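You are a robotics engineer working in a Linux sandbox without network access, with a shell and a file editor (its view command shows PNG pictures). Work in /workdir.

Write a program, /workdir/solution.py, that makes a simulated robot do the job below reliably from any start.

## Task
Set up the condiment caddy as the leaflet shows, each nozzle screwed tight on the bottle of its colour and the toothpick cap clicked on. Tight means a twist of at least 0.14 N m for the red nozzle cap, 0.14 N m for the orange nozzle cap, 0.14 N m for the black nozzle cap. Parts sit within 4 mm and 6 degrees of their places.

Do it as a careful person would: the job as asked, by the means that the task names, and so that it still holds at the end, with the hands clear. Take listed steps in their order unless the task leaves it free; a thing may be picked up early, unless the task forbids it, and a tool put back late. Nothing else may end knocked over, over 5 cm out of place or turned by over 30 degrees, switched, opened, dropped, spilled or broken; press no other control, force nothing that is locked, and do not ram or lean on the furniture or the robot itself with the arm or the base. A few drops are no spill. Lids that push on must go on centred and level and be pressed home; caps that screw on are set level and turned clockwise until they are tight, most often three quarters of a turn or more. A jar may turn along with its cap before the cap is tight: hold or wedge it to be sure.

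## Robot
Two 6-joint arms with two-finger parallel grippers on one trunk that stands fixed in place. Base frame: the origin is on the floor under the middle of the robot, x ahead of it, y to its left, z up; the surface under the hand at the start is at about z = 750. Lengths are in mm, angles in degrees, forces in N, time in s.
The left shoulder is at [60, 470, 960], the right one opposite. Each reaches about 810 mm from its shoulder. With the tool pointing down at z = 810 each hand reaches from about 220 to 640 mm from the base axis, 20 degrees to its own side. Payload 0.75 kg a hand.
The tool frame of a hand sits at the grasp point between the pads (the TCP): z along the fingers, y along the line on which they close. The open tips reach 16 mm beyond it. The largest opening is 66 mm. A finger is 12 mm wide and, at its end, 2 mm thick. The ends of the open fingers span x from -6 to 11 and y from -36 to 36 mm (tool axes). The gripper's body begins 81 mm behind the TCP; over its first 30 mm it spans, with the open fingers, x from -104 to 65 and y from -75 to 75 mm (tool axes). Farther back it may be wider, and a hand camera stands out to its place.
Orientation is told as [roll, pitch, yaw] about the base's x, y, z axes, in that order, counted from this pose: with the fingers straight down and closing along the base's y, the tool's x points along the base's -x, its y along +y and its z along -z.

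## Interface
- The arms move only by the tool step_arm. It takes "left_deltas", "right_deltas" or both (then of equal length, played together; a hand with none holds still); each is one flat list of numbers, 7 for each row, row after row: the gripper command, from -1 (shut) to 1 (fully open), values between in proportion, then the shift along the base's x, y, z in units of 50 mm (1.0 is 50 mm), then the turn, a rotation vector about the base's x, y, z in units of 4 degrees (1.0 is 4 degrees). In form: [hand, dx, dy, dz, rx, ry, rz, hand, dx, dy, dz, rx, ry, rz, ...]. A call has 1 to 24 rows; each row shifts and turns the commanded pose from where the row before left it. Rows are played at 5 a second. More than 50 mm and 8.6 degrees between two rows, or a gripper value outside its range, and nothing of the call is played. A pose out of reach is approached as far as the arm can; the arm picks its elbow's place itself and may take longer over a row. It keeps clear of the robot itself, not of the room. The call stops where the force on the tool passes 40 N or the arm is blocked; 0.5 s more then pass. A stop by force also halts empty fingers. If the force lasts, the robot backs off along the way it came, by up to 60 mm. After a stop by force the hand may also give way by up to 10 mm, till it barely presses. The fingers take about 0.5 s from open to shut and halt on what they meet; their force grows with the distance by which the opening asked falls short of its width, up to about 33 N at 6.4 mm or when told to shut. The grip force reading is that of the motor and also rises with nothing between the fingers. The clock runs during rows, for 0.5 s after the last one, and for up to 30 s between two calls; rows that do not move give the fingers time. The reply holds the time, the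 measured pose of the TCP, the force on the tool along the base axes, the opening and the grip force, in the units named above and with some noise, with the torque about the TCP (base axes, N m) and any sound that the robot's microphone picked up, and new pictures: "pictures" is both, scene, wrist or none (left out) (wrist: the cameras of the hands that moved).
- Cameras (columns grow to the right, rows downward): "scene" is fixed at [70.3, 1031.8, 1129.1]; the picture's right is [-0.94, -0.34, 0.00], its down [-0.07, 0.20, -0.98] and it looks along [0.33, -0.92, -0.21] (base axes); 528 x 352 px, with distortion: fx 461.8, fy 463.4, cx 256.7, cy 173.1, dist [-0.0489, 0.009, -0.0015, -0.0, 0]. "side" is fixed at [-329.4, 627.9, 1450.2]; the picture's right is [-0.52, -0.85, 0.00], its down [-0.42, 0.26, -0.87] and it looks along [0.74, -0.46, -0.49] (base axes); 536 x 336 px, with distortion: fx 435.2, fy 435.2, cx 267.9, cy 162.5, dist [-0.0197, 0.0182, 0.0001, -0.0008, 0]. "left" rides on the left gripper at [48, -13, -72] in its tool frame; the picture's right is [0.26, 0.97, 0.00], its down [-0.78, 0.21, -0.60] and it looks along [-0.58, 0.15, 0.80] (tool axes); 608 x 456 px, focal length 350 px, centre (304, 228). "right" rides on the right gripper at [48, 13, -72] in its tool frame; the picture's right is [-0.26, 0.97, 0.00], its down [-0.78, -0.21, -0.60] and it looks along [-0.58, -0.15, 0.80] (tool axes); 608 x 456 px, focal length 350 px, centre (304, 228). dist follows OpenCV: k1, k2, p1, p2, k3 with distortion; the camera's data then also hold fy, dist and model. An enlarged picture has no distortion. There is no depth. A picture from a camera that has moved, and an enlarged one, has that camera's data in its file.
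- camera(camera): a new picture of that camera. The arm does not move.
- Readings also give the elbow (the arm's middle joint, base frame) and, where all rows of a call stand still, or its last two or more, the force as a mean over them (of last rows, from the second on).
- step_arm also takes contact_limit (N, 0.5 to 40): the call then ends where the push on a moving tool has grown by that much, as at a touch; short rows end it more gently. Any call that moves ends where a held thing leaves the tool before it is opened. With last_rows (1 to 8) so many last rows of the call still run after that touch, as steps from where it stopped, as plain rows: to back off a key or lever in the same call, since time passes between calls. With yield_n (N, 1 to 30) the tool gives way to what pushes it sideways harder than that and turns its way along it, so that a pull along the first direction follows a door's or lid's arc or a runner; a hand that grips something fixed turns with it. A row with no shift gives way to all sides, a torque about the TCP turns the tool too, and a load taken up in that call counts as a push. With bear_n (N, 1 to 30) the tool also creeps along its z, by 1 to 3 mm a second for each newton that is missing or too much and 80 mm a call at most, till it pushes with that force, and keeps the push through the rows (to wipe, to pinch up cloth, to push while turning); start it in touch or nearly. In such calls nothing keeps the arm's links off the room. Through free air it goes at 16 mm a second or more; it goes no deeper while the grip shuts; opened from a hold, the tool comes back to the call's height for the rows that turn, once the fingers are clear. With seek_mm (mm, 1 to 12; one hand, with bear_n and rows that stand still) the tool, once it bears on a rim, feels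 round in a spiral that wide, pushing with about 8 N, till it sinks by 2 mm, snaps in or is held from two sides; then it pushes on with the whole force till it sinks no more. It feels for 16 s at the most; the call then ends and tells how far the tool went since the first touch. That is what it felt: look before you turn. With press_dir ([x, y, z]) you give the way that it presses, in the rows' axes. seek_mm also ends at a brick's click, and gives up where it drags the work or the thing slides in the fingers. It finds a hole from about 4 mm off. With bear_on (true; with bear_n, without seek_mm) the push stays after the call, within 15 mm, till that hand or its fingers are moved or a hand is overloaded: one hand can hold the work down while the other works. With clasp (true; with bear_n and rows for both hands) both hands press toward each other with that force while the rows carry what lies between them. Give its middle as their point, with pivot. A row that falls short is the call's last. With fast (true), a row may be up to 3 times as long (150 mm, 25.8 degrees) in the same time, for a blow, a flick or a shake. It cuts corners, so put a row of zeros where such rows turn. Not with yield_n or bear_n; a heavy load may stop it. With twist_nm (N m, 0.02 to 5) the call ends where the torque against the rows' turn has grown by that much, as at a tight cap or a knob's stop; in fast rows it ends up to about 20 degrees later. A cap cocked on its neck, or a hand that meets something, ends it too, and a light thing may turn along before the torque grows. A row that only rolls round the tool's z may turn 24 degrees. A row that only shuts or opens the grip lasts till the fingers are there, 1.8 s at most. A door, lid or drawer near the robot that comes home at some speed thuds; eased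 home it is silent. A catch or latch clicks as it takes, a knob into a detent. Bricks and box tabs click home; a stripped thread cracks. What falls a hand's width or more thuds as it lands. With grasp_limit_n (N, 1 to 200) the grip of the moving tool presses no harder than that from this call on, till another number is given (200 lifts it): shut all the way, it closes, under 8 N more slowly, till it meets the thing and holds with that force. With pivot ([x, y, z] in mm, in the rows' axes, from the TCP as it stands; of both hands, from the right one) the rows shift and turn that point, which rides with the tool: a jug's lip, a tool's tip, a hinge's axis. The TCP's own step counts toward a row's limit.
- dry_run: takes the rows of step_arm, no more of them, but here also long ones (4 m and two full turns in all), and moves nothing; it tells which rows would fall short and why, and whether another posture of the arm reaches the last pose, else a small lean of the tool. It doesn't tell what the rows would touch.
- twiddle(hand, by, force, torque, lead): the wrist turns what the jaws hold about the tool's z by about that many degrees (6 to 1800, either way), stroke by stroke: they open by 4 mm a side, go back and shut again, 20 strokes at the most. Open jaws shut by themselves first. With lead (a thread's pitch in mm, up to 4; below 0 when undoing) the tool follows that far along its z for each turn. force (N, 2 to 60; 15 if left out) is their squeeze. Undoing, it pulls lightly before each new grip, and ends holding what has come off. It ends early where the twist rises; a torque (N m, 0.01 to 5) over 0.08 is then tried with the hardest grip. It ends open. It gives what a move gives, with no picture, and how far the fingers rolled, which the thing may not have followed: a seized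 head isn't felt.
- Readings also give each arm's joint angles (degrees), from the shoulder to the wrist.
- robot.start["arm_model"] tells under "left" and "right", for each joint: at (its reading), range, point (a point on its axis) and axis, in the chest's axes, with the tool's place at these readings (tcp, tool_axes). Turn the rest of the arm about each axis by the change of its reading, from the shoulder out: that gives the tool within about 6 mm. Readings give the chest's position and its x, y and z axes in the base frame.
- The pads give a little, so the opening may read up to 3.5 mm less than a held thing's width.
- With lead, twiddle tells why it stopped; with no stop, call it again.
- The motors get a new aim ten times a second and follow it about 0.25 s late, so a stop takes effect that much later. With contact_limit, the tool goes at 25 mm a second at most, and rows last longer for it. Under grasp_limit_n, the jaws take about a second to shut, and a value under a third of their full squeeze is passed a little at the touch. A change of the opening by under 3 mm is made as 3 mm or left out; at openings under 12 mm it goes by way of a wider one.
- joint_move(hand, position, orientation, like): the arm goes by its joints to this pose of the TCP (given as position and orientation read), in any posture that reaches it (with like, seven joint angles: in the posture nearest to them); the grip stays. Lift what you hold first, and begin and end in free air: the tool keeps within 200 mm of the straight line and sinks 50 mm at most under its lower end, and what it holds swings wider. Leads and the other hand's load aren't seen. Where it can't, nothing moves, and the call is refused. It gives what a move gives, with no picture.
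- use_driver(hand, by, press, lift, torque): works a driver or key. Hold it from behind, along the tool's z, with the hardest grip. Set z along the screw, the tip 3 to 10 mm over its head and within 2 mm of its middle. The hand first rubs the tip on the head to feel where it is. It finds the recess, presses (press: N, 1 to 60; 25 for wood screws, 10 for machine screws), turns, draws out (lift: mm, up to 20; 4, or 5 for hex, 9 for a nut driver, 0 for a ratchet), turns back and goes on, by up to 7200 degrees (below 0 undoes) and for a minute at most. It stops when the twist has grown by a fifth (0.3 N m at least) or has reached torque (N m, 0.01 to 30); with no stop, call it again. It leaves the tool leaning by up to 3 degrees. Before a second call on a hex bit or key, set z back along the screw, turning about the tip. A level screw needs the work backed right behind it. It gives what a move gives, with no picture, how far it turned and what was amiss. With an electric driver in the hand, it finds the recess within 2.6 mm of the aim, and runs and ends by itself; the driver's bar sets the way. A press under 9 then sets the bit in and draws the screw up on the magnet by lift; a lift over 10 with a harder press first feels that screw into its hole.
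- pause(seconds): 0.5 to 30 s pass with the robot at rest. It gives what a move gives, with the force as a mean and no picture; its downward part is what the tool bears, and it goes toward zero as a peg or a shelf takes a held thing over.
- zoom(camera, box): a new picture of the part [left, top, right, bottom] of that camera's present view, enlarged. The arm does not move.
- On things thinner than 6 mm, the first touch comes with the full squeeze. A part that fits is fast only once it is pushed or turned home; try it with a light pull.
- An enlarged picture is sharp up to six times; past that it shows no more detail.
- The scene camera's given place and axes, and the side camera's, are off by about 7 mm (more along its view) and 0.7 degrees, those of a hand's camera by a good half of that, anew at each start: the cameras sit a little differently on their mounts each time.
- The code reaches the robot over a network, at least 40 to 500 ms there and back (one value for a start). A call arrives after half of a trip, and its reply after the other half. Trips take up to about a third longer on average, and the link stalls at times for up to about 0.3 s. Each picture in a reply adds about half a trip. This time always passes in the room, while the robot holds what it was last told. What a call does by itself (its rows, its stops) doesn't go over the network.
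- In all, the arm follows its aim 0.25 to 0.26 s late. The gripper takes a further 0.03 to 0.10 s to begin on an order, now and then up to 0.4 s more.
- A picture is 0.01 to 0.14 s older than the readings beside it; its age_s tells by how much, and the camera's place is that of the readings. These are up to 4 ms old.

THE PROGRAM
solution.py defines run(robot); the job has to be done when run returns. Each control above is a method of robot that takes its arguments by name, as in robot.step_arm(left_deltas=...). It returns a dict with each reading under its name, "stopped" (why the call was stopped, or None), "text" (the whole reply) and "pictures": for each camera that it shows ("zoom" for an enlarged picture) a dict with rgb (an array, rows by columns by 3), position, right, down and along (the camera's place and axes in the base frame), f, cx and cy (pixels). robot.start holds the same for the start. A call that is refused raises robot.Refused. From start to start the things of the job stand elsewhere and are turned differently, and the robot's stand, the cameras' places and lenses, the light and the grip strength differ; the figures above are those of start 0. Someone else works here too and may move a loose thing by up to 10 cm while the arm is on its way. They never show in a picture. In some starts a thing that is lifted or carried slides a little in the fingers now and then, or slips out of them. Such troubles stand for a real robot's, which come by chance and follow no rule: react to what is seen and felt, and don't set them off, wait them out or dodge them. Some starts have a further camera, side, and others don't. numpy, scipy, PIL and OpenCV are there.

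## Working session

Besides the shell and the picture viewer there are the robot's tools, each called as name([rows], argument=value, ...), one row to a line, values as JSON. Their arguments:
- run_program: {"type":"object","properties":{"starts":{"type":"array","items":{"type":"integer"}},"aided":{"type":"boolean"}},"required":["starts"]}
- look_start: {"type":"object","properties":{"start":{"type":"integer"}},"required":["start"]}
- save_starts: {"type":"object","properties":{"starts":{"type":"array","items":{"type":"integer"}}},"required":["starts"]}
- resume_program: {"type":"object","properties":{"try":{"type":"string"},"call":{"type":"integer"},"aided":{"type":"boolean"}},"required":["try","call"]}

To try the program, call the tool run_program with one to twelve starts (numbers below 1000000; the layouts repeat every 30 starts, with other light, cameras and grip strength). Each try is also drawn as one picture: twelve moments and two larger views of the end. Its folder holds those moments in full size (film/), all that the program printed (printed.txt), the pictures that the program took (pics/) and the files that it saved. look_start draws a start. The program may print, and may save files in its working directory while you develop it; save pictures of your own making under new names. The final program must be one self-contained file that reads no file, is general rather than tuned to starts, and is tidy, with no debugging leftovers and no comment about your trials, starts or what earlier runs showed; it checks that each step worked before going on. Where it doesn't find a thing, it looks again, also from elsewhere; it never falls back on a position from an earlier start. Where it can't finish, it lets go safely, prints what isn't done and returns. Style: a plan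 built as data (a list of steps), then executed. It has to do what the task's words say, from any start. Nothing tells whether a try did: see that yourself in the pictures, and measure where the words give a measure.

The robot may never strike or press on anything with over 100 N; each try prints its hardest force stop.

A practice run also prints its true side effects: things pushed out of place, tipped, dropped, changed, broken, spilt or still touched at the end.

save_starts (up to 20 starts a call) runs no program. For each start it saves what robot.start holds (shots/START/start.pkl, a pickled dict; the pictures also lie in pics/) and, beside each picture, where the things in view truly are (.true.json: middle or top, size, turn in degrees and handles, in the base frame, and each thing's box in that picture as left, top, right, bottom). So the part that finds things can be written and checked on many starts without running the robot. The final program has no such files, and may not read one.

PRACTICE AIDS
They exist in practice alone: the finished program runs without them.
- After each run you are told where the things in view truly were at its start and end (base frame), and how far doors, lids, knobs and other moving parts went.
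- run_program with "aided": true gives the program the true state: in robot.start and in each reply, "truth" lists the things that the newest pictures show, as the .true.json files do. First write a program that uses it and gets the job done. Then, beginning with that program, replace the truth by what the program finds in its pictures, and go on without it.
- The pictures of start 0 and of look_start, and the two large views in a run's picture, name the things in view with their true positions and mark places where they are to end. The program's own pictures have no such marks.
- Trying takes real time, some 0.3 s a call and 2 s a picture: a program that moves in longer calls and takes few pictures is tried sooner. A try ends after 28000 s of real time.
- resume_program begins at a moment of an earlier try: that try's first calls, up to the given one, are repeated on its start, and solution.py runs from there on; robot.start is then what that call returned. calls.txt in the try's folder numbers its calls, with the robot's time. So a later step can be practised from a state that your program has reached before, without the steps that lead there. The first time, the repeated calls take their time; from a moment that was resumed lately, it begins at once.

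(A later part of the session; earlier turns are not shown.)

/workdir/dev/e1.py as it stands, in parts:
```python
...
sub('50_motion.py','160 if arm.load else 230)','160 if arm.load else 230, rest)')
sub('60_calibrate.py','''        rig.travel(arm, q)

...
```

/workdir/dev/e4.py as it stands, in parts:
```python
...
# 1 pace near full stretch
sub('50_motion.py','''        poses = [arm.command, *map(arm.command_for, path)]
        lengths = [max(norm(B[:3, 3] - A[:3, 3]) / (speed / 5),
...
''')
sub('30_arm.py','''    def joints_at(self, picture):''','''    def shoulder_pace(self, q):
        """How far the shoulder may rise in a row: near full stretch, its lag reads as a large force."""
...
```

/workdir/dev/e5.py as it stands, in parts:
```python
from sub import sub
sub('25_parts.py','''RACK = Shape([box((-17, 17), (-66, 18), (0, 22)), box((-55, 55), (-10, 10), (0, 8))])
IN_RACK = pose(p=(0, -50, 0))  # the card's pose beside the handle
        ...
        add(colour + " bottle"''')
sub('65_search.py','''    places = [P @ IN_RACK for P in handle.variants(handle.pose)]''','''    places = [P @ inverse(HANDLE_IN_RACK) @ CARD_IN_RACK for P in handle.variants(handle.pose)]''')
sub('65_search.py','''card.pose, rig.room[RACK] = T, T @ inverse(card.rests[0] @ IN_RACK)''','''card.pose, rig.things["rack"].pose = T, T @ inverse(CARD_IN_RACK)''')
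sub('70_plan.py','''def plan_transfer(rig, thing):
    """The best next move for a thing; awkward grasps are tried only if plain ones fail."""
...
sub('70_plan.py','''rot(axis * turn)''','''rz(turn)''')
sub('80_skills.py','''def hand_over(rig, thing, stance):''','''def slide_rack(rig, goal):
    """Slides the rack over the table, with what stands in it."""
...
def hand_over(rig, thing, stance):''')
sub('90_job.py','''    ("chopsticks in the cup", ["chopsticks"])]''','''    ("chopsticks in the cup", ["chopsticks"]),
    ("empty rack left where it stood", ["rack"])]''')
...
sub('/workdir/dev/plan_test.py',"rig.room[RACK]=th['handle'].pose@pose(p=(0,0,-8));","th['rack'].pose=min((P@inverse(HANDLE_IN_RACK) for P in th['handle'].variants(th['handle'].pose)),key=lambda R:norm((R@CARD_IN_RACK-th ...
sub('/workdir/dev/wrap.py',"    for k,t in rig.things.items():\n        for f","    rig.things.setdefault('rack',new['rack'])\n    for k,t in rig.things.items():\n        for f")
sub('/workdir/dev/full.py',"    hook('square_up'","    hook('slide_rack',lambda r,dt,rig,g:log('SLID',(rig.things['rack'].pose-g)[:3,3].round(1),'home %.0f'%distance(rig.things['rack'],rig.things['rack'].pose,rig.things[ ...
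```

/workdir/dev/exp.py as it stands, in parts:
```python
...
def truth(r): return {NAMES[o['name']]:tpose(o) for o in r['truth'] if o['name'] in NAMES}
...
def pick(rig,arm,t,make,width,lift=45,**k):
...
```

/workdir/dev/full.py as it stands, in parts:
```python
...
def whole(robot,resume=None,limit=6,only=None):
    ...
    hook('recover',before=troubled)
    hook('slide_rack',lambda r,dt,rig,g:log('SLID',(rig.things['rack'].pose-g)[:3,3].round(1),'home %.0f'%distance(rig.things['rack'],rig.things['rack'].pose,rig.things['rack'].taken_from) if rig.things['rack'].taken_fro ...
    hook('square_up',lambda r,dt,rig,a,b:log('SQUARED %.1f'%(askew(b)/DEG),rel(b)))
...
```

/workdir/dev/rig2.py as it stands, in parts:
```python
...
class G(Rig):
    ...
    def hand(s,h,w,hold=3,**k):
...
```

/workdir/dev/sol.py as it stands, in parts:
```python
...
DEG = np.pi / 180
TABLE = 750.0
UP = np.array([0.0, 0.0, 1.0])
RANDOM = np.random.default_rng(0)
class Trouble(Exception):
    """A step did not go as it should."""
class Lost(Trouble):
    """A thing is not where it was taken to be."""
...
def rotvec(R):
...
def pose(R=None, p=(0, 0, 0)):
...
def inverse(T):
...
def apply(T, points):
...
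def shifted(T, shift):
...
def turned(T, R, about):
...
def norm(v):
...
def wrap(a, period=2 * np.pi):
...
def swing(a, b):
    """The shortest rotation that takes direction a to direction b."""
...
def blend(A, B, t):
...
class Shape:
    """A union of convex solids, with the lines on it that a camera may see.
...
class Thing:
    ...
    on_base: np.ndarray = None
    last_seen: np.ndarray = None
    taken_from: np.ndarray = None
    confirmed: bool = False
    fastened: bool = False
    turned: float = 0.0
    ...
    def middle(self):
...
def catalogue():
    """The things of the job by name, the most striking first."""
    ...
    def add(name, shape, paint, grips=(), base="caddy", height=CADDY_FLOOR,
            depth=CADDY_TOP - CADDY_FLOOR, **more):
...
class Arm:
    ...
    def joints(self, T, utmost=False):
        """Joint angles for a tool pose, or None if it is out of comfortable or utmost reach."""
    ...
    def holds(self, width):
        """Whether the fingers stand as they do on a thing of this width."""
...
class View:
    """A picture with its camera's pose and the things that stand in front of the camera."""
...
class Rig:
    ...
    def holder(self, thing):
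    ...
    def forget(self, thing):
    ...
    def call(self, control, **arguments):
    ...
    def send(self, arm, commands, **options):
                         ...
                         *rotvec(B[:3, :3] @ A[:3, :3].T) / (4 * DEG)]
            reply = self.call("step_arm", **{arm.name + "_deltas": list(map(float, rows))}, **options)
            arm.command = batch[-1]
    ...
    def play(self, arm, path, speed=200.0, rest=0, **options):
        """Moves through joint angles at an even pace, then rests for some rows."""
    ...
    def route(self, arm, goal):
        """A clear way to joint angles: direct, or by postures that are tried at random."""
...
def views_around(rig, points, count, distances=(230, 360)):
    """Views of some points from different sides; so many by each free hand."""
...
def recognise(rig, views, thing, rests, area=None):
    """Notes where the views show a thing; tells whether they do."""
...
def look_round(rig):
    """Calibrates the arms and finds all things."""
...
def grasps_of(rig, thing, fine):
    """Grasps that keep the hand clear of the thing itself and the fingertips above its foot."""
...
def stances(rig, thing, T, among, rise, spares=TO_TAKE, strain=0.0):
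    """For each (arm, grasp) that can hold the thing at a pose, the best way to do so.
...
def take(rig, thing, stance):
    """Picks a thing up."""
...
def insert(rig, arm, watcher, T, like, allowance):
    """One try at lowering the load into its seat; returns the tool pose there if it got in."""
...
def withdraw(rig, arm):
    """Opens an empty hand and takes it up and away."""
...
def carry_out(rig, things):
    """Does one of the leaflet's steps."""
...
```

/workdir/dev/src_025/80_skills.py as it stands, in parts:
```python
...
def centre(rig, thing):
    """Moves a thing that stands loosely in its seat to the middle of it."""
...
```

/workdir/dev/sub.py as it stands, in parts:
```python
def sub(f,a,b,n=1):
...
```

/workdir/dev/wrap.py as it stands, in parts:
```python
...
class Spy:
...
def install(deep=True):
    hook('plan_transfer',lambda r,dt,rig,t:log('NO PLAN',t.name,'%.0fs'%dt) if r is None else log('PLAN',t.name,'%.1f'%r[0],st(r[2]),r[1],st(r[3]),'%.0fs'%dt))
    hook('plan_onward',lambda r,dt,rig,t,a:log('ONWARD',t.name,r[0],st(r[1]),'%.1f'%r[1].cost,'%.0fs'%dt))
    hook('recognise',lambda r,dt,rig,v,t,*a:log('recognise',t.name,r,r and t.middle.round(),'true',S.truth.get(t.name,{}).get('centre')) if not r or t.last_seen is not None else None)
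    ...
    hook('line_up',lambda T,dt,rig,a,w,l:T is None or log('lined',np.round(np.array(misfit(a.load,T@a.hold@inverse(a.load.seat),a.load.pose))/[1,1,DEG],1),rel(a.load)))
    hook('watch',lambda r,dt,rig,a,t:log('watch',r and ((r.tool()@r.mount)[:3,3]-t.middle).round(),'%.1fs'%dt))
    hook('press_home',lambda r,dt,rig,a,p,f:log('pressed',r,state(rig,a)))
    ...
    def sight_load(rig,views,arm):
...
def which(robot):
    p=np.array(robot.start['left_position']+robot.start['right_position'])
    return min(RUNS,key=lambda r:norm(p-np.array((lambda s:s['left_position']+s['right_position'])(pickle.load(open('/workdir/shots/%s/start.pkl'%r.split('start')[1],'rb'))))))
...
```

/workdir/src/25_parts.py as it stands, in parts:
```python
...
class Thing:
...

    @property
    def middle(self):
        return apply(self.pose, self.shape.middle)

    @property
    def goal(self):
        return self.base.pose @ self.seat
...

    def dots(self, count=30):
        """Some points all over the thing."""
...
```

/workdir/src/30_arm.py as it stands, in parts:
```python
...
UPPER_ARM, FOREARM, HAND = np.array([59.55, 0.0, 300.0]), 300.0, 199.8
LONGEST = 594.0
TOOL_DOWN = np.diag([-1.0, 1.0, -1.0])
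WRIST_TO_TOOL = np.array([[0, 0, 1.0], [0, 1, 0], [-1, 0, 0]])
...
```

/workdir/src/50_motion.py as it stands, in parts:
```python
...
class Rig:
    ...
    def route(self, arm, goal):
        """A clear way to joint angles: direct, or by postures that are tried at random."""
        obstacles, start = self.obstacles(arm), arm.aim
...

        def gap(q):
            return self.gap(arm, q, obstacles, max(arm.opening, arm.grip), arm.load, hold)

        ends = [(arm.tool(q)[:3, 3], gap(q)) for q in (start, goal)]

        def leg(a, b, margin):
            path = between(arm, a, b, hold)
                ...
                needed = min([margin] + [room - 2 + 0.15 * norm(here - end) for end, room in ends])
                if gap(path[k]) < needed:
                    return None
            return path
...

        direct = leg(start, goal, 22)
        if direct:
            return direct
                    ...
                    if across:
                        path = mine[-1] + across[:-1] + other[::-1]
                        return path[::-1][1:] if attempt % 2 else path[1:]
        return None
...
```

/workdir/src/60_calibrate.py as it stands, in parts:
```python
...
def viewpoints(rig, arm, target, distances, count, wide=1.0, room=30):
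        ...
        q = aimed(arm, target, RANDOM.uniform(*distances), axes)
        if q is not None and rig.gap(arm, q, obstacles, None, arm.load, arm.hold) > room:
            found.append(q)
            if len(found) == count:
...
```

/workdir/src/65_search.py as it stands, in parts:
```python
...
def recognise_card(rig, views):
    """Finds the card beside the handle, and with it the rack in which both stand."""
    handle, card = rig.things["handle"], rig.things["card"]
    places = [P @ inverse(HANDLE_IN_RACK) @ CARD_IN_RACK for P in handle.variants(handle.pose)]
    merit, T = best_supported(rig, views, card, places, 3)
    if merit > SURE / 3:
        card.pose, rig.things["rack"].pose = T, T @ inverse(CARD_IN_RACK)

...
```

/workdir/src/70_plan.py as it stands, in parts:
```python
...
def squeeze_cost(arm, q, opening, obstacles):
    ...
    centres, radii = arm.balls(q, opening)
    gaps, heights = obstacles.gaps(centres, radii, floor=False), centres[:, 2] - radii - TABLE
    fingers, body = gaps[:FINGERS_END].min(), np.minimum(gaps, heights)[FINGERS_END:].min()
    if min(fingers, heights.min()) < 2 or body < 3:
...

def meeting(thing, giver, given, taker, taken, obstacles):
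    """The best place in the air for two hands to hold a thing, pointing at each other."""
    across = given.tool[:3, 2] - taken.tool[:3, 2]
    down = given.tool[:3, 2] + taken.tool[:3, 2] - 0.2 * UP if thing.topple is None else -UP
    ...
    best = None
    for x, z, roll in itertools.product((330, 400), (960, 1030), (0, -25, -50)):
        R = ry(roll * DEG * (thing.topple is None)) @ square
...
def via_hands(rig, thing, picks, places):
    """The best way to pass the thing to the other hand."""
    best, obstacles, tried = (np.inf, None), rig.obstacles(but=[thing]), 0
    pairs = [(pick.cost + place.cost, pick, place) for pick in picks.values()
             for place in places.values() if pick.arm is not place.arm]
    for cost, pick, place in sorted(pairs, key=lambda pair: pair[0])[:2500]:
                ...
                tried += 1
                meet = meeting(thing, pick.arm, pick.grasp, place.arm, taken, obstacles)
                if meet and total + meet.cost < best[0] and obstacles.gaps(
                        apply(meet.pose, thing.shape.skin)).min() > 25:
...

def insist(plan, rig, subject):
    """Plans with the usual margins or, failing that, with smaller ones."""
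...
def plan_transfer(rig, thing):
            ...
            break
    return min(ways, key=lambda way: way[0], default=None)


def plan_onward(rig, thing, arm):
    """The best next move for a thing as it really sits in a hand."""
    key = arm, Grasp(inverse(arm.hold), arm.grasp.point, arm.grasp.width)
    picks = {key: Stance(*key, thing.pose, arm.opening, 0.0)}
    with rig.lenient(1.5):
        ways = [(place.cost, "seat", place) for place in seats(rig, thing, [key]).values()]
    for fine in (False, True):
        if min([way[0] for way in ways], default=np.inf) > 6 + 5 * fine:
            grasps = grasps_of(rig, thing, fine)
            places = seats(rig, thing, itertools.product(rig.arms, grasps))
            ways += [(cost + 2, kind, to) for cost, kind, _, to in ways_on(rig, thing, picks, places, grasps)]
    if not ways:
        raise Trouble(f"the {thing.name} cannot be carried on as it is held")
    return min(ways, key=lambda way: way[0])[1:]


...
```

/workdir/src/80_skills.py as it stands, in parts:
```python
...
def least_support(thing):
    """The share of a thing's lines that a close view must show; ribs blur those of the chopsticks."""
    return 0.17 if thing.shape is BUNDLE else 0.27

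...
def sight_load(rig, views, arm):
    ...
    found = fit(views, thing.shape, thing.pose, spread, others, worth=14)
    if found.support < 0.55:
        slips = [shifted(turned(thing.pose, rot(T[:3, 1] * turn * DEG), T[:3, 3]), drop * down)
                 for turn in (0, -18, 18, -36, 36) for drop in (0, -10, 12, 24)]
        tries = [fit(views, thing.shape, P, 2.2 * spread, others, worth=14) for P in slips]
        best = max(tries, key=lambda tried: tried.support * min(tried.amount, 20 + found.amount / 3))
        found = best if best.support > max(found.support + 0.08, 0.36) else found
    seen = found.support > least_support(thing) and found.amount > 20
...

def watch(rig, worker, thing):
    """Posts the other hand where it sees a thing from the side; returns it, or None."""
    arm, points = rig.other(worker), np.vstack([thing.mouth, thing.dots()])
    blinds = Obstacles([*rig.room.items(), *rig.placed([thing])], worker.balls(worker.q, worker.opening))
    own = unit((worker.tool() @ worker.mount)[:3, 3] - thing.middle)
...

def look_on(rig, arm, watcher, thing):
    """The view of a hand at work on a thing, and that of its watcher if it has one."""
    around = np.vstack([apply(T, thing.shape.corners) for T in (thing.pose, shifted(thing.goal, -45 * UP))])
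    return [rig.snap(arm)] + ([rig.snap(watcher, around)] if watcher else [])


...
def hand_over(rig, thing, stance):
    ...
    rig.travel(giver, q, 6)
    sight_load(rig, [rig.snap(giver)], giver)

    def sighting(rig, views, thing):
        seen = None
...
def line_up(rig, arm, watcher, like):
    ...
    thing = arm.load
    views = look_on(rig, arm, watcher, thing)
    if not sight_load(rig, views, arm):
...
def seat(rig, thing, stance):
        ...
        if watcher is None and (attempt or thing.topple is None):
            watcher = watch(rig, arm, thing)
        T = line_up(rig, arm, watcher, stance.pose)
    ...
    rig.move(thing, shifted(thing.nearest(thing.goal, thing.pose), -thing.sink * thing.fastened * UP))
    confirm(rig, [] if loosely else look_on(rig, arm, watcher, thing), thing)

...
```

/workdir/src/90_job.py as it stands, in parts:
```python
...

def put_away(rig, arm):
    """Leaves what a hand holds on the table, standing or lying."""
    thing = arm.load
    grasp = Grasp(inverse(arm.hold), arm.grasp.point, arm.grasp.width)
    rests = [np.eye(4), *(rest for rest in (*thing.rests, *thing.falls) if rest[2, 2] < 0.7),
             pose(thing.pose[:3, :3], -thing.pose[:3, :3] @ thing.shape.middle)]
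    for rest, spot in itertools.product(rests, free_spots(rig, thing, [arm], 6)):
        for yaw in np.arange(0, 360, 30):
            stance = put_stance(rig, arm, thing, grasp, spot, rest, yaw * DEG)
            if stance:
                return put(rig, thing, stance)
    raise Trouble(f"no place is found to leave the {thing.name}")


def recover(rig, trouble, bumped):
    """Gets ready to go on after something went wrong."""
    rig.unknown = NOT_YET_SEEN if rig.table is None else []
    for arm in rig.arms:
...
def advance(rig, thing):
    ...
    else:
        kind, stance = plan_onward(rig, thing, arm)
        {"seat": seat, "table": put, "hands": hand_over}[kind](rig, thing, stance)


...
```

```bash
cd /workdir/dev; cp -r ../src src_032; cat > e6.py <<'EOF'
from sub import sub
# A
sub('70_plan.py','''    gaps, heights = obstacles.gaps(centres, radii, floor=False), centres[:, 2] - radii - TABLE
''','''    gaps = obstacles.gaps(centres, radii, floor=False)
    heights = centres[:, 2] - radii - TABLE + obstacles.leeway
''')
sub('70_plan.py','''def insist(plan, rig, subject):''','''def insist(plan, rig, subject):''')
sub('70_plan.py','''def plan_onward(rig, thing, arm):
    """The best next move for a thing as it really sits in a hand."""
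    key = arm, Grasp(inverse(arm.hold), arm.grasp.point, arm.grasp.width)
''','''def plan_onward(rig, arm):
    """The best next move for a thing as it really sits in a hand."""
    thing, key = arm.load, (arm, Grasp(inverse(arm.hold), arm.grasp.point, arm.grasp.width))
''')
sub('70_plan.py','''    if not ways:
        raise Trouble(f"the {thing.name} cannot be carried on as it is held")
    return min(ways, key=lambda way: way[0])[1:]
''','''    return min(ways, key=lambda way: way[0], default=None)


def plan_leaving(rig, arm):
    """Some way to leave what a hand holds on the table, standing or lying."""
    thing, grasp = arm.load, Grasp(inverse(arm.hold), arm.grasp.point, arm.grasp.width)
    rests = [np.eye(4), *(rest for rest in (*thing.rests, *thing.falls) if rest[2, 2] < 0.7),
             pose(thing.pose[:3, :3], -thing.pose[:3, :3] @ thing.shape.middle)]
    ways = itertools.product(rests, free_spots(rig, thing, [arm], 6), np.arange(12) * 30 * DEG)
    return next(filter(None, (put_stance(rig, arm, thing, grasp, spot, rest, yaw)
                              for rest, spot, yaw in ways)), None)
''')
s=open('../src/90_job.py').read()
a=s.index('def put_away');b=s.index('def recover')
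s=s[:a]+'''def put_away(rig, arm):
    stance = insist(plan_leaving, rig, arm)
    if stance is None:
        raise Trouble(f"no place is found to leave the {arm.load.name}")
    put(rig, arm.load, stance)


def carry_on(rig, arm):
    """Takes what a hand holds to its seat, to the other hand, or to the table for a new grasp."""
    way = insist(plan_onward, rig, arm)
    if way is None:
        return put_away(rig, arm)
    _, kind, stance = way
    {"seat": seat, "table": put, "hands": hand_over}[kind](rig, arm.load, stance)


'''+s[b:]
open('../src/90_job.py','w').write(s)
sub('90_job.py','''        kind, stance = plan_onward(rig, thing, arm)
        {"seat": seat, "table": put, "hands": hand_over}[kind](rig, thing, stance)
''','''        carry_on(rig, arm)
''')
# B
sub('80_skills.py','''    """The share of a thing's lines that a close view must show; ribs blur those of the chopsticks."""
    return 0.17 if thing.shape is BUNDLE else 0.27''','''    """The share of a thing's lines that a close view must show; on some things they are faint."""
    return {BUNDLE: 0.17, RACK: 0.2}.get(thing.shape, 0.27)''')
sub('65_search.py','''    handle, card = rig.things["handle"], rig.things["card"]
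''','''    handle, card, rack = (rig.things[name] for name in ("handle", "card", "rack"))
''')
sub('65_search.py','''        card.pose, rig.things["rack"].pose = T, T @ inverse(CARD_IN_RACK)''','''        card.pose, rack.pose, rack.confirmed = T, T @ inverse(CARD_IN_RACK), True''')
# C
sub('80_skills.py','''    if found.support < 0.55:
''','''    edge_on = thing.shape in (HANDLE, CARD) and len(views) == 1
    if found.support < 0.55 and not edge_on:
''')
sub('80_skills.py','for drop in (0, -10, 12, 24)]','for drop in (0, -5, 12, 24)]')
sub('80_skills.py','max(found.support + 0.08, 0.36)','max(found.support + 0.15, 0.36)')
sub('80_skills.py','''    sight_load(rig, [rig.snap(giver)], giver)

''','''    sight_load(rig, look_on(rig, giver, watch(rig, giver), thing.dots()), giver)

''')
sub('80_skills.py','''def watch(rig, worker, thing):
    """Posts the other hand where it sees a thing from the side; returns it, or None."""
    arm, points = rig.other(worker), np.vstack([thing.mouth, thing.dots()])
''','''def watch(rig, worker):
    """Posts the other hand where it sees a hand's load from the side; returns it, or None."""
    arm, thing = rig.other(worker), worker.load
    points = np.vstack([thing.mouth, thing.dots()])
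''')
sub('80_skills.py','''def look_on(rig, arm, watcher, thing):
    """The view of a hand at work on a thing, and that of its watcher if it has one."""
    around = np.vstack([apply(T, thing.shape.corners) for T in (thing.pose, shifted(thing.goal, -45 * UP))])
    return [rig.snap(arm)] + ([rig.snap(watcher, around)] if watcher else [])
''','''def look_on(rig, arm, watcher, points):
    """The view of a hand at work, and its watcher's view of some points if it has one."""
    return [rig.snap(arm)] + ([rig.snap(watcher, points)] if watcher else [])
''')
sub('80_skills.py','views = look_on(rig, arm, watcher, thing)','views = look_on(rig, arm, watcher, thing.way_in)')
sub('80_skills.py','look_on(rig, arm, watcher, thing), thing)','look_on(rig, arm, watcher, thing.way_in), thing)')
sub('80_skills.py','watcher = watch(rig, arm, thing)','watcher = watch(rig, arm)')
sub('25_parts.py','''    def dots(self, count=30):''','''    @property
    def way_in(self):
        """Points around the thing and around the top of its base."""
        return np.vstack([apply(T, self.shape.corners) for T in (self.pose, shifted(self.goal, -45 * UP))])

    def dots(self, count=30):''')
# D, E
sub('50_motion.py','''        def gap(q):
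            return self.gap(arm, q, obstacles, max(arm.opening, arm.grip), arm.load, hold)
''','''        def gap(q):
            T = arm.tool(q)
            inside = T[0, 3] - NEAREST if hold is None else self.inside_table(
                apply(T @ hold, [arm.load.shape.middle]))[0] - 20
            return min(inside, self.gap(arm, q, obstacles, max(arm.opening, arm.grip), arm.load, hold))
''')
sub('50_motion.py','''        direct = leg(start, goal, 22)
''','''        def shortened(path, margin):
            for _ in range(25):
                i, j = sorted(RANDOM.integers(len(path), size=2))
                if j - i > len(between(arm, path[i], path[j])) + 1:
                    path = path[:i + 1] + (leg(path[i], path[j], margin) or path[i + 1:j + 1]) + path[j + 1:]
            return path

        direct = leg(start, goal, 22)
''')
sub('50_motion.py','''                        path = mine[-1] + across[:-1] + other[::-1]
''','''                        path = shortened(mine[-1] + across[:-1] + other[::-1], margin)
''')
sub('50_motion.py','''"""A clear way to joint angles: direct, or by postures that are tried at random."""''','''"""A clear way to joint angles, over the table: direct, or by postures tried at random."""''')
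sub('30_arm.py','''LONGEST = 594.0
''','''LONGEST = 594.0  # from shoulder to wrist
NEAREST = 130.0  # x of the tool, clear of the robot's own body
''')
sub('60_calibrate.py','''        if q is not None and rig.gap(arm, q, obstacles, None, arm.load, arm.hold) > room:
''','''        if (q is not None and arm.tool(q)[0, 3] > NEAREST + 30
                and rig.gap(arm, q, obstacles, None, arm.load, arm.hold) > room):
''')
sub('70_plan.py','''    for x, z, roll in itertools.product((330, 400), (960, 1030), (0, -25, -50)):''','''    for x, z, roll in itertools.product((350, 410), (900, 960, 1030), (0, -25, -50)):''')
sub('wrap.py' and '/workdir/dev/wrap.py',"lambda r,dt,rig,t,a:log('ONWARD',t.name,r[0],st(r[1]),'%.1f'%r[1].cost,'%.0fs'%dt))","lambda r,dt,rig,a:log('ONWARD',a.load.name,*((r[1],st(r[2]),'%.1f'%r[2].cost) if r else ['NONE']),'%.0fs'%dt))")
sub('/workdir/dev/wrap.py',"lambda r,dt,rig,a,t:log('watch',r and ((r.tool()@r.mount)[:3,3]-t.middle).round()","lambda r,dt,rig,a:log('watch',r and ((r.tool()@r.mount)[:3,3]-a.load.middle).round()")
EOF
python3 e6.py && ../build.sh; grep -h "LOOKED" ../runs/032*/log.txt | cut -c1-120; cat exp.py | head -40; python3 -c "
import json;d=json.load(open('/workdir/shots/0/pics/000_scene.true.json'));print(str(d)[:900])"
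```

```text
  61   130  LOOKED [ 240. -544.] [] 43s cpu
  61   123  LOOKED [ 188. -540.] [] 51s cpu
  61   121  LOOKED [ 240. -548.] ['red nozzle off 15'] 40s cpu
  63   115  LOOKED [ 292. -600.] [] 48s cpu
  61   126  LOOKED [ 192. -548.] [] 47s cpu
  61   124  LOOKED [ 240. -488.] ['handle off 4'] 53s cpu
  61   122  LOOKED [ 192. -548.] ['black bottle off 5'] 52s cpu
  61   132  LOOKED [ 192. -696.] [] 43s cpu
  62   123  LOOKED [ 240. -588.] [] 51s cpu
  61   112  LOOKED [ 196. -644.] [] 50s cpu
  61   115  LOOKED [ 336. -644.] ['handle off 5', 'red bottle off 4', 'orange bottle off 4'] 59s cpu
  61   136  LOOKED [ 192. -588.] ['black bottle off 4'] 51s cpu
import sys,pickle,time
from sol import *
np.set_printoptions(suppress=True,linewidth=200,precision=2)
NAMES={'condiment caddy':'caddy','handle board':'handle','table number':'card','chilli sauce bottle':'red bottle','tomato sauce bottle':'orange bottle','soy sauce bottle':'black bottle','relish pot':'pot','pot lid':'lid','chopstick cup':'cup','chopstick bundle':'chopsticks','toothpick jar':'jar','tissue box':'tissue box','red nozzle cap':'red nozzle','orange nozzle cap':'orange nozzle','black nozzle cap':'black nozzle','toothpick jar cap':'jar cap'}
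CAT=catalogue()
def tpose(o):
    n=NAMES[o['name']];S=CAT[n].shape
    R=rz(o['yaw']*DEG)@(rx(o['tilt']*DEG)@rz(90*DEG) if n=='chopsticks' else ry(o['tilt']*DEG))
    return pose(R,o['centre'])@pose(p=-S.middle*UP)
def truth(r): return {NAMES[o['name']]:tpose(o) for o in r['truth'] if o['name'] in NAMES}
def light(v): return dict(rgb=v.rgb,f=v.focal,cx=v.centre[0]+.5,cy=v.centre[1]+.5,camera=v.camera,screens=[T for _,T in v.screens])
def heavy(d): return View(d,d['camera'],list(zip(FINGERS,d['screens'])))
def overlay(v,placed,others=(),col=(0,255,0),im=None):
    if im is None: im=(255*(v.rgb/255)**.75).astype('u1').copy()
    for shape,T in placed:
        c=contour(v,shape,T,[p for p in others if p[1] is not T],most=400)
        for (x,y),o in zip(c.pixels,c.outer): cv2.circle(im,(int(x*16),int(y*16)),9,col if o else (255,0,255),-1,cv2.LINE_AA,4)
    return im
import glob
def setup(robot,run):
    d=pickle.load(open(f'/workdir/runs/{run}/survey.pkl','rb'));tr=truth(robot.start)
    if 'arm_model' not in robot.start or len(robot.start['pictures'])<3:
        s=pickle.load(open(f'/workdir/shots/{run.split("start")[1]}/start.pkl','rb'));keep=robot.start;robot.start=s;rig=Rig(robot);robot.start=keep
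        for a in rig.arms:a.read(keep);a.restart()
    else: rig=Rig(robot)
    for a,e in zip(rig.arms,d['errors']):a.set_errors(e)
    rig.fix=d['caddy']@inverse(d['truth']['caddy'])
    for n,T in tr.items(): rig.things[n].pose=rig.fix@T
    rig.things['rack'].pose=rig.fix@d['truth']['handle']@pose(p=(0,0,-8));rig.shots=[]
    return rig
def say(rig,arm,tag,*names):
    r=rig.reply;tr={NAMES[o['name']]:o for o in r.get('truth',[])}
    print('%5.1f'%r['time'],tag,'miss',arm.tool()[:3,3]-arm.tool(arm.aim)[:3,3],'F',r[arm.name+'_wrist_force'],'M',r[arm.name+'_wrist_torque'],'op',arm.opening,*[(tr[n]['centre'],tr[n]['yaw'],tr[n]['tilt']) for n in names if n in tr],*[l for l in r['text'].split('\n') if not l.startswith(('left','right','time','chest','truth'))])
def peek(rig,arm,*things):
    r=rig.robot.camera(camera=arm.name);p=r['pictures'][arm.name];tool=arm.tool(arm.joints_at(p));v=View(p,tool@arm.mount,arm.fingers(tool,arm.opening))
    rig.reply={**rig.reply,'truth':r.get('truth',[])}
    out=[]
    for t,sp in things:
        f=fit([v],t.shape,t.pose,sp,rig.placed([t]));d=apply(f.pose,t.shape.middle)-t.middle
        print('   fit',t.name,'%.2f/%d'%(f.support,f.amount),d,rotvec(f.pose[:3,:3]@t.pose[:3,:3].T)/DEG)
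{'time_s': 0.0, 'things': [{'name': 'condiment caddy', 'centre': [494.0, -158.0, 767.0], 'size': [270.0, 160.0, 34.0], 'yaw': -91.0, 'tilt': 0, 'foot_top_z': [750.0, 784.0], 'box': [208, 181, 295, 221]}, {'name': 'handle board', 'centre': [678.0, 144.0, 813.0], 'size': [198.0, 12.0, 110.0], 'yaw': -74.0, 'tilt': 0, 'foot_top_z': [758.0, 868.0], 'box': [123, 179, 154, 244]}, {'name': 'table number', 'centre': [629.0, 131.0, 793.0], 'size': [56.0, 4.0, 70.0], 'yaw': -74.0, 'tilt': 0, 'foot_top_z': [758.0, 828.0], 'box': [155, 198, 164, 208]}, {'name': 'chilli sauce bottle', 'centre': [446.0, 116.0, 810.0], 'size': [46.0, 46.0, 120.0], 'yaw': 122.0, 'tilt': 0, 'foot_top_z': [750.0, 870.0], 'box': [222, 187, 246, 243]}, {'name': 'tomato sauce bottle', 'centre': [521.0, 311.0, 810.0], 'size': [46.0, 46.0, 120.0], 'yaw': 25.0, 'tilt': 0, 'foot_top_z': [750.0, 870.0], 'box': [146, 208, 173, 274
```

```bash
cd /workdir/dev; cat > e7.py <<'EOF'
from sub import sub
sub('50_motion.py','''            T = arm.tool(q)
            inside = T[0, 3] - NEAREST if hold is None else self.inside_table(
                apply(T @ hold, [arm.load.shape.middle]))[0] - 20
            return min(inside, self.gap(arm, q, obstacles, max(arm.opening, arm.grip), arm.load, hold))

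        ends = [(arm.tool(q)[:3, 3], gap(q)) for q in (start, goal)]
''','''            return self.gap(arm, q, obstacles, max(arm.opening, arm.grip), arm.load, hold)

        def inside(q):
            """How far the hand is from the robot's body, or its load from the table's edge."""
            if hold is None:
                return arm.tool(q)[0, 3] - NEAREST
            return self.inside_table(apply(arm.tool(q) @ hold, [arm.load.shape.middle]))[0] - 45

        ends = [(arm.tool(q)[:3, 3], gap(q)) for q in (start, goal)]
        outermost = min(0, inside(start), inside(goal)) - 10
''')
sub('50_motion.py','''                if gap(path[k]) < needed:
''','''                if inside(path[k]) < outermost * (22 / margin) ** 2 or gap(path[k]) < needed:
''')
sub('70_plan.py','''def meeting(thing, giver, given, taker, taken, obstacles):
    """The best place in the air for two hands to hold a thing, pointing at each other."""
''','''def meeting(thing, giver, given, taker, taken, obstacles, nearest):
    """The best place in the air for two hands to hold a thing, pointing at each other."""
''')
sub('70_plan.py','itertools.product((350, 410), (900, 960, 1030), (0, -25, -50))','itertools.product((nearest, nearest + 70), (900, 960, 1030), (0, -25, -50))')
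sub('70_plan.py','''                meet = meeting(thing, pick.arm, pick.grasp, place.arm, taken, obstacles)
''','''                meet = meeting(thing, pick.arm, pick.grasp, place.arm, taken, obstacles, nearest)
''')
sub('70_plan.py','''    best, obstacles, tried = (np.inf, None), rig.obstacles(but=[thing]), 0
''','''    best, obstacles, tried = (np.inf, None), rig.obstacles(but=[thing]), 0
    nearest = max(330, rig.table[0][0] + 80)
''')
EOF
python3 e7.py && ../build.sh; python3 - <<'EOF'
import json,glob
seen=set()
for f in glob.glob('/workdir/shots/0/pics/*.true.json'):
    for o in json.load(open(f))['things']:
        if o['name'] not in seen and o['tilt']: print(o);seen.add(o['name'])
EOF
grep -h "MOVED\|recognise" ../runs/032_start3/log.txt | tail -5 | cut -c1-200; cat pv.py; cat v.py
```

```text
{'name': 'chopstick bundle', 'centre': [312.0, -74.0, 763.0], 'size': [31.0, 27.0, 200.0], 'yaw': -173.0, 'tilt': 90, 'foot_top_z': [750.0, 777.0], 'box': [335, 204, 394, 243]}
{'name': 'red nozzle cap', 'centre': [346.0, 182.0, 762.0], 'size': [34.0, 34.0, 44.0], 'yaw': 97.0, 'tilt': 116, 'foot_top_z': [737.0, 787.0], 'box': [269, 238, 287, 257]}
{'name': 'orange nozzle cap', 'centre': [369.0, 243.0, 762.0], 'size': [34.0, 34.0, 44.0], 'yaw': 152.0, 'tilt': 116, 'foot_top_z': [737.0, 787.0], 'box': [242, 241, 256, 262]}
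{'name': 'black nozzle cap', 'centre': [670.0, -49.0, 762.0], 'size': [34.0, 34.0, 44.0], 'yaw': -26.0, 'tilt': 116, 'foot_top_z': [737.0, 787.0], 'box': [277, 163, 288, 174]}
 857  1604   recognise handle False False true [255.0, 362.0, 756.0]
 911  1704     MOVED card [627.0, 232.0, 793.0] 0 -> [634.0, 220.0, 795.0] 0
 938  1768   recognise handle False False true [255.0, 362.0, 756.0]
 948  1794   recognise handle False False true [255.0, 362.0, 756.0]
 976  1847   recognise handle False False true [255.0, 362.0, 756.0]
"""views of a run's saved pictures with calibrated camera poses"""
import os;os.chdir('/tmp')
from wrap import *
import load,types,glob,json
def rig_of(run,n=None):
    cks=sorted(int(f.split('_')[-1][:-4]) for f in glob.glob(f'/workdir/runs/{run}/ck_*'))
    return restore(types.SimpleNamespace(start={},Refused=None),run,cks[0] if n is None else max(c for c in cks if c<=n))
def views_of(run,rig,lo=0,hi=9999):
    out=[]
    for f in sorted(glob.glob(f'/workdir/runs/{run}/pics/*.png')):
        if not max(lo,1)<=int(f.split('/')[-1].split('_')[0])<=hi: continue
        p=json.load(open(f[:-4]+'.json'));name=f[:-4].split('_')[-1]
        if name not in('left','right'): continue
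        p['rgb']=cv2.imread(f)[:,:,::-1].copy();arm=rig.arms[name=='right'];tool=arm.tool(arm.joints_at(p))
        v=View(p,tool@arm.mount,arm.fingers(tool,40),arm.gain);v.name=f.split('/')[-1];v.p=p;out.append(v)
    return out
import sys,cv2,numpy as np
sys.path.insert(0,'/workdir/dev')
from mont import mont
run=sys.argv[1];ks=sys.argv[2:]
ims=[cv2.resize(cv2.imread(f'/workdir/runs/{run}/v{int(k):03d}.jpg'),(608,456))[:,:,::-1] for k in ks]
mont(ims,cols=2 if len(ks)<=4 else 3,scale=1 if len(ks)<=4 else .8,labels=ks)
```

```bash
cd /workdir/dev; cat > drops.py <<'EOF'
"""dev only: drops things on purpose and stores what the search then sees"""
from full import *
def dump(rig,views,thing,tag):
    keep=rig.robot,rig.reply;rig.robot=None;rig.reply={k:v for k,v in rig.reply.items() if k!='pictures'}
    shapes={id(v):k for k,v in vars(sol).items() if isinstance(v,sol.Shape)};shapes.update({id(f):i for i,f in enumerate(sol.FINGERS)})
    class P(pickle.Pickler):
        def persistent_id(s,o): return shapes.get(id(o)) if isinstance(o,sol.Shape) else None
    vs=[dict(jpg=cv2.imencode('.png',v.rgb)[1],f=v.focal,cx=v.centre[0]+.5,cy=v.centre[1]+.5,camera=v.camera,screens=v.screens,gain=v.gain) for v in views]
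    P(open('drop_%s_%d.pkl'%(thing.name.replace(' ','-'),S.n),'wb')).dump((rig,vs,thing.name,S.truth.get(thing.name),tag));rig.robot,rig.reply=keep
def undump(f):
    class U(pickle.Unpickler):
        def persistent_load(s,k): return sol.FINGERS[k] if isinstance(k,int) else getattr(sol,k)
    rig,vs,name,tr,tag=U(open(f,'rb')).load();new=catalogue()
    for k,t in rig.things.items():
        for x in vars(new[k]):
            if x not in('pose','seated','last_seen','base','fastened','confirmed','on_base','taken_from','turned') or not hasattr(t,x): setattr(t,x,getattr(new[k],x))
    return rig,[View({**d,'rgb':cv2.imdecode(d['jpg'],1)},d['camera'],d['screens'],d['gain']) for d in vs],rig.things[name],tr,tag
DROP={}
def dropping():
    osend=sol.Rig.send
    def send(rig,arm,cs,**o):
        t=arm.load
        if t is not None and t.name in DROP and len(cs)>1 and not t.seated:
            k=DROP[t.name]
            if k<len(cs):
                del DROP[t.name];rows=[];g=min(66,arm.opening+9)
                if k>20: osend(rig,arm,cs[:k-10]);cs=cs[k-10:];k=10
                cs=cs[:k+3]
                for i,(A,B) in enumerate(zip([arm.command,*cs],cs)): rows+=[2*(g if i>=k else 0)/66-1,*(B[:3,3]-A[:3,3])/50,*rotvec(B[:3,:3]@A[:3,:3].T)/(4*DEG)]
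                rig.call('step_arm',**{arm.name+'_deltas':list(map(float,rows))});log('DROPPED',t.name,t.middle.round())
                rig.call('step_arm',**{arm.name+'_deltas':[-1.,0,0,0,0,0,0]});arm.command=cs[-1];arm.aim=arm.q
                if not arm.holds(arm.grasp.width): raise Lost(t)
                return 'caught again'
            DROP[t.name]-=len(cs)
        return osend(rig,arm,cs,**o)
    sol.Rig.send=send
def collect(robot,names,seat_first=()):
    install();dropping();rng=np.random.default_rng(int(abs(robot.start['left_position'][0]*10)))
    rig=sol.Rig(Spy(robot));sol.look_round(rig);rig.fix=rig.things['caddy'].pose@inverse(tp('caddy'))
    for n in seat_first: sol.carry_out(rig,[rig.things[n]])
    for n in names:
        t=rig.things[n]
        try:
            if t.pose is None: continue
            for _ in range(2):
                picks=stances(rig,t,t.pose,itertools.product(rig.arms,grasps_of(rig,t,False)),30)
                if not picks: break
                s=min(picks.values(),key=lambda s:s.cost+rng.uniform(0,1));sol.take(rig,t,s)
                if s.arm.load: break
            arm=rig.holder(t)
            if not arm: continue
            late=rng.uniform()<.45;path=None
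            for _ in range(30):
                P=t.pose if not lying(t) else blend(t.pose,turned(t.pose,swing(t.pose[:3,2],UP),t.pose[:3,3]),rng.uniform())
                P=turned(P,rz(rng.uniform(-1,1)),P[:3,3]);P[:3,3]=rig.things['caddy'].middle+[*rng.uniform(-110,110,2),rng.uniform(60,150)]
                if not late: P[:3,3]=(P[:3,3]+t.pose[:3,3])/2+40*UP
                q=arm.joints(P@inverse(arm.hold))
                if q is not None and rig.gap(arm,q,rig.obstacles(arm),None,t,arm.hold)>15:
                    path=rig.route(arm,q)
                    if path: break
            if path is None: sol.put_away(rig,arm);continue
            if late: rig.play(arm,path,160);path=[path[-1]]
            DROP[n]=0 if late else int(rng.integers(0,6))
            try: rig.play(arm,path,160,7)
            except Lost: pass
            sol.withdraw(rig,arm);rig.forget(t);near=np.r_[apply(t.last_seen,t.shape.middle)[:2],TABLE];views=[]
            rig.unknown=[(Shape([box((-130,130),(-130,130),(0,min(t.shape.high[2],125)))],step=999),pose(p=near))]
            for reach in(130,220): views+=views_around(rig,near+box((-.6,0,.6),(-.6,0,.6),[15/reach])*reach,2,(130+reach,230+reach))
            rig.unknown=[];dump(rig,views,t,'late'*late);o=S.truth[n];log('LANDED',n,late,near.round(),o['centre'],o['tilt'])
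            ok=sol.recognise(rig,views,t,(*t.rests,*t.falls),(near[:2]-220,near[:2]+220))
            if not ok or norm(t.middle-o['centre'])>15:
                rig.room[Shape([box(*[(-t.shape.radius*.8,t.shape.radius*.8)]*2,(-20,25))],step=999)]=pose(p=o['centre']);t.pose=None
            for m,u in rig.things.items():
                if u is not t and u.pose is not None and m in S.truth and m!='caddy' and norm(apply(u.pose,u.shape.middle*UP)-S.truth[m]['centre'])>9: u.seated=False;u.pose=rig.fix@tp(m)
        except Trouble as e:
            log('TROUBLE',e)
            for a in rig.arms:
                try: sol.withdraw(rig,a)
                except Trouble: pass
EOF
cat > ../solution.py <<'EOF'
import sys;sys.path.insert(0,'/workdir/dev')
from drops import *
@guarded
def run(robot):
    rng=np.random.default_rng(int(abs(robot.start['right_position'][0]*10)))
    names=['pot','cup','tissue box','red bottle','orange bottle','black bottle','jar']
    first=[n for n in names if rng.uniform()<.3]
    rest=[n for n in names if n not in first]+['lid','jar cap','red nozzle','black nozzle','chopsticks']
    collect(robot,list(rng.permutation(rest))+(['card','handle'] if rng.uniform()<.5 else ['handle','card']),first)
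EOF
cd /tmp && python3 -c "
import sys;sys.path.insert(0,'/workdir/dev')
import drops"
```

```text
(no output)
```

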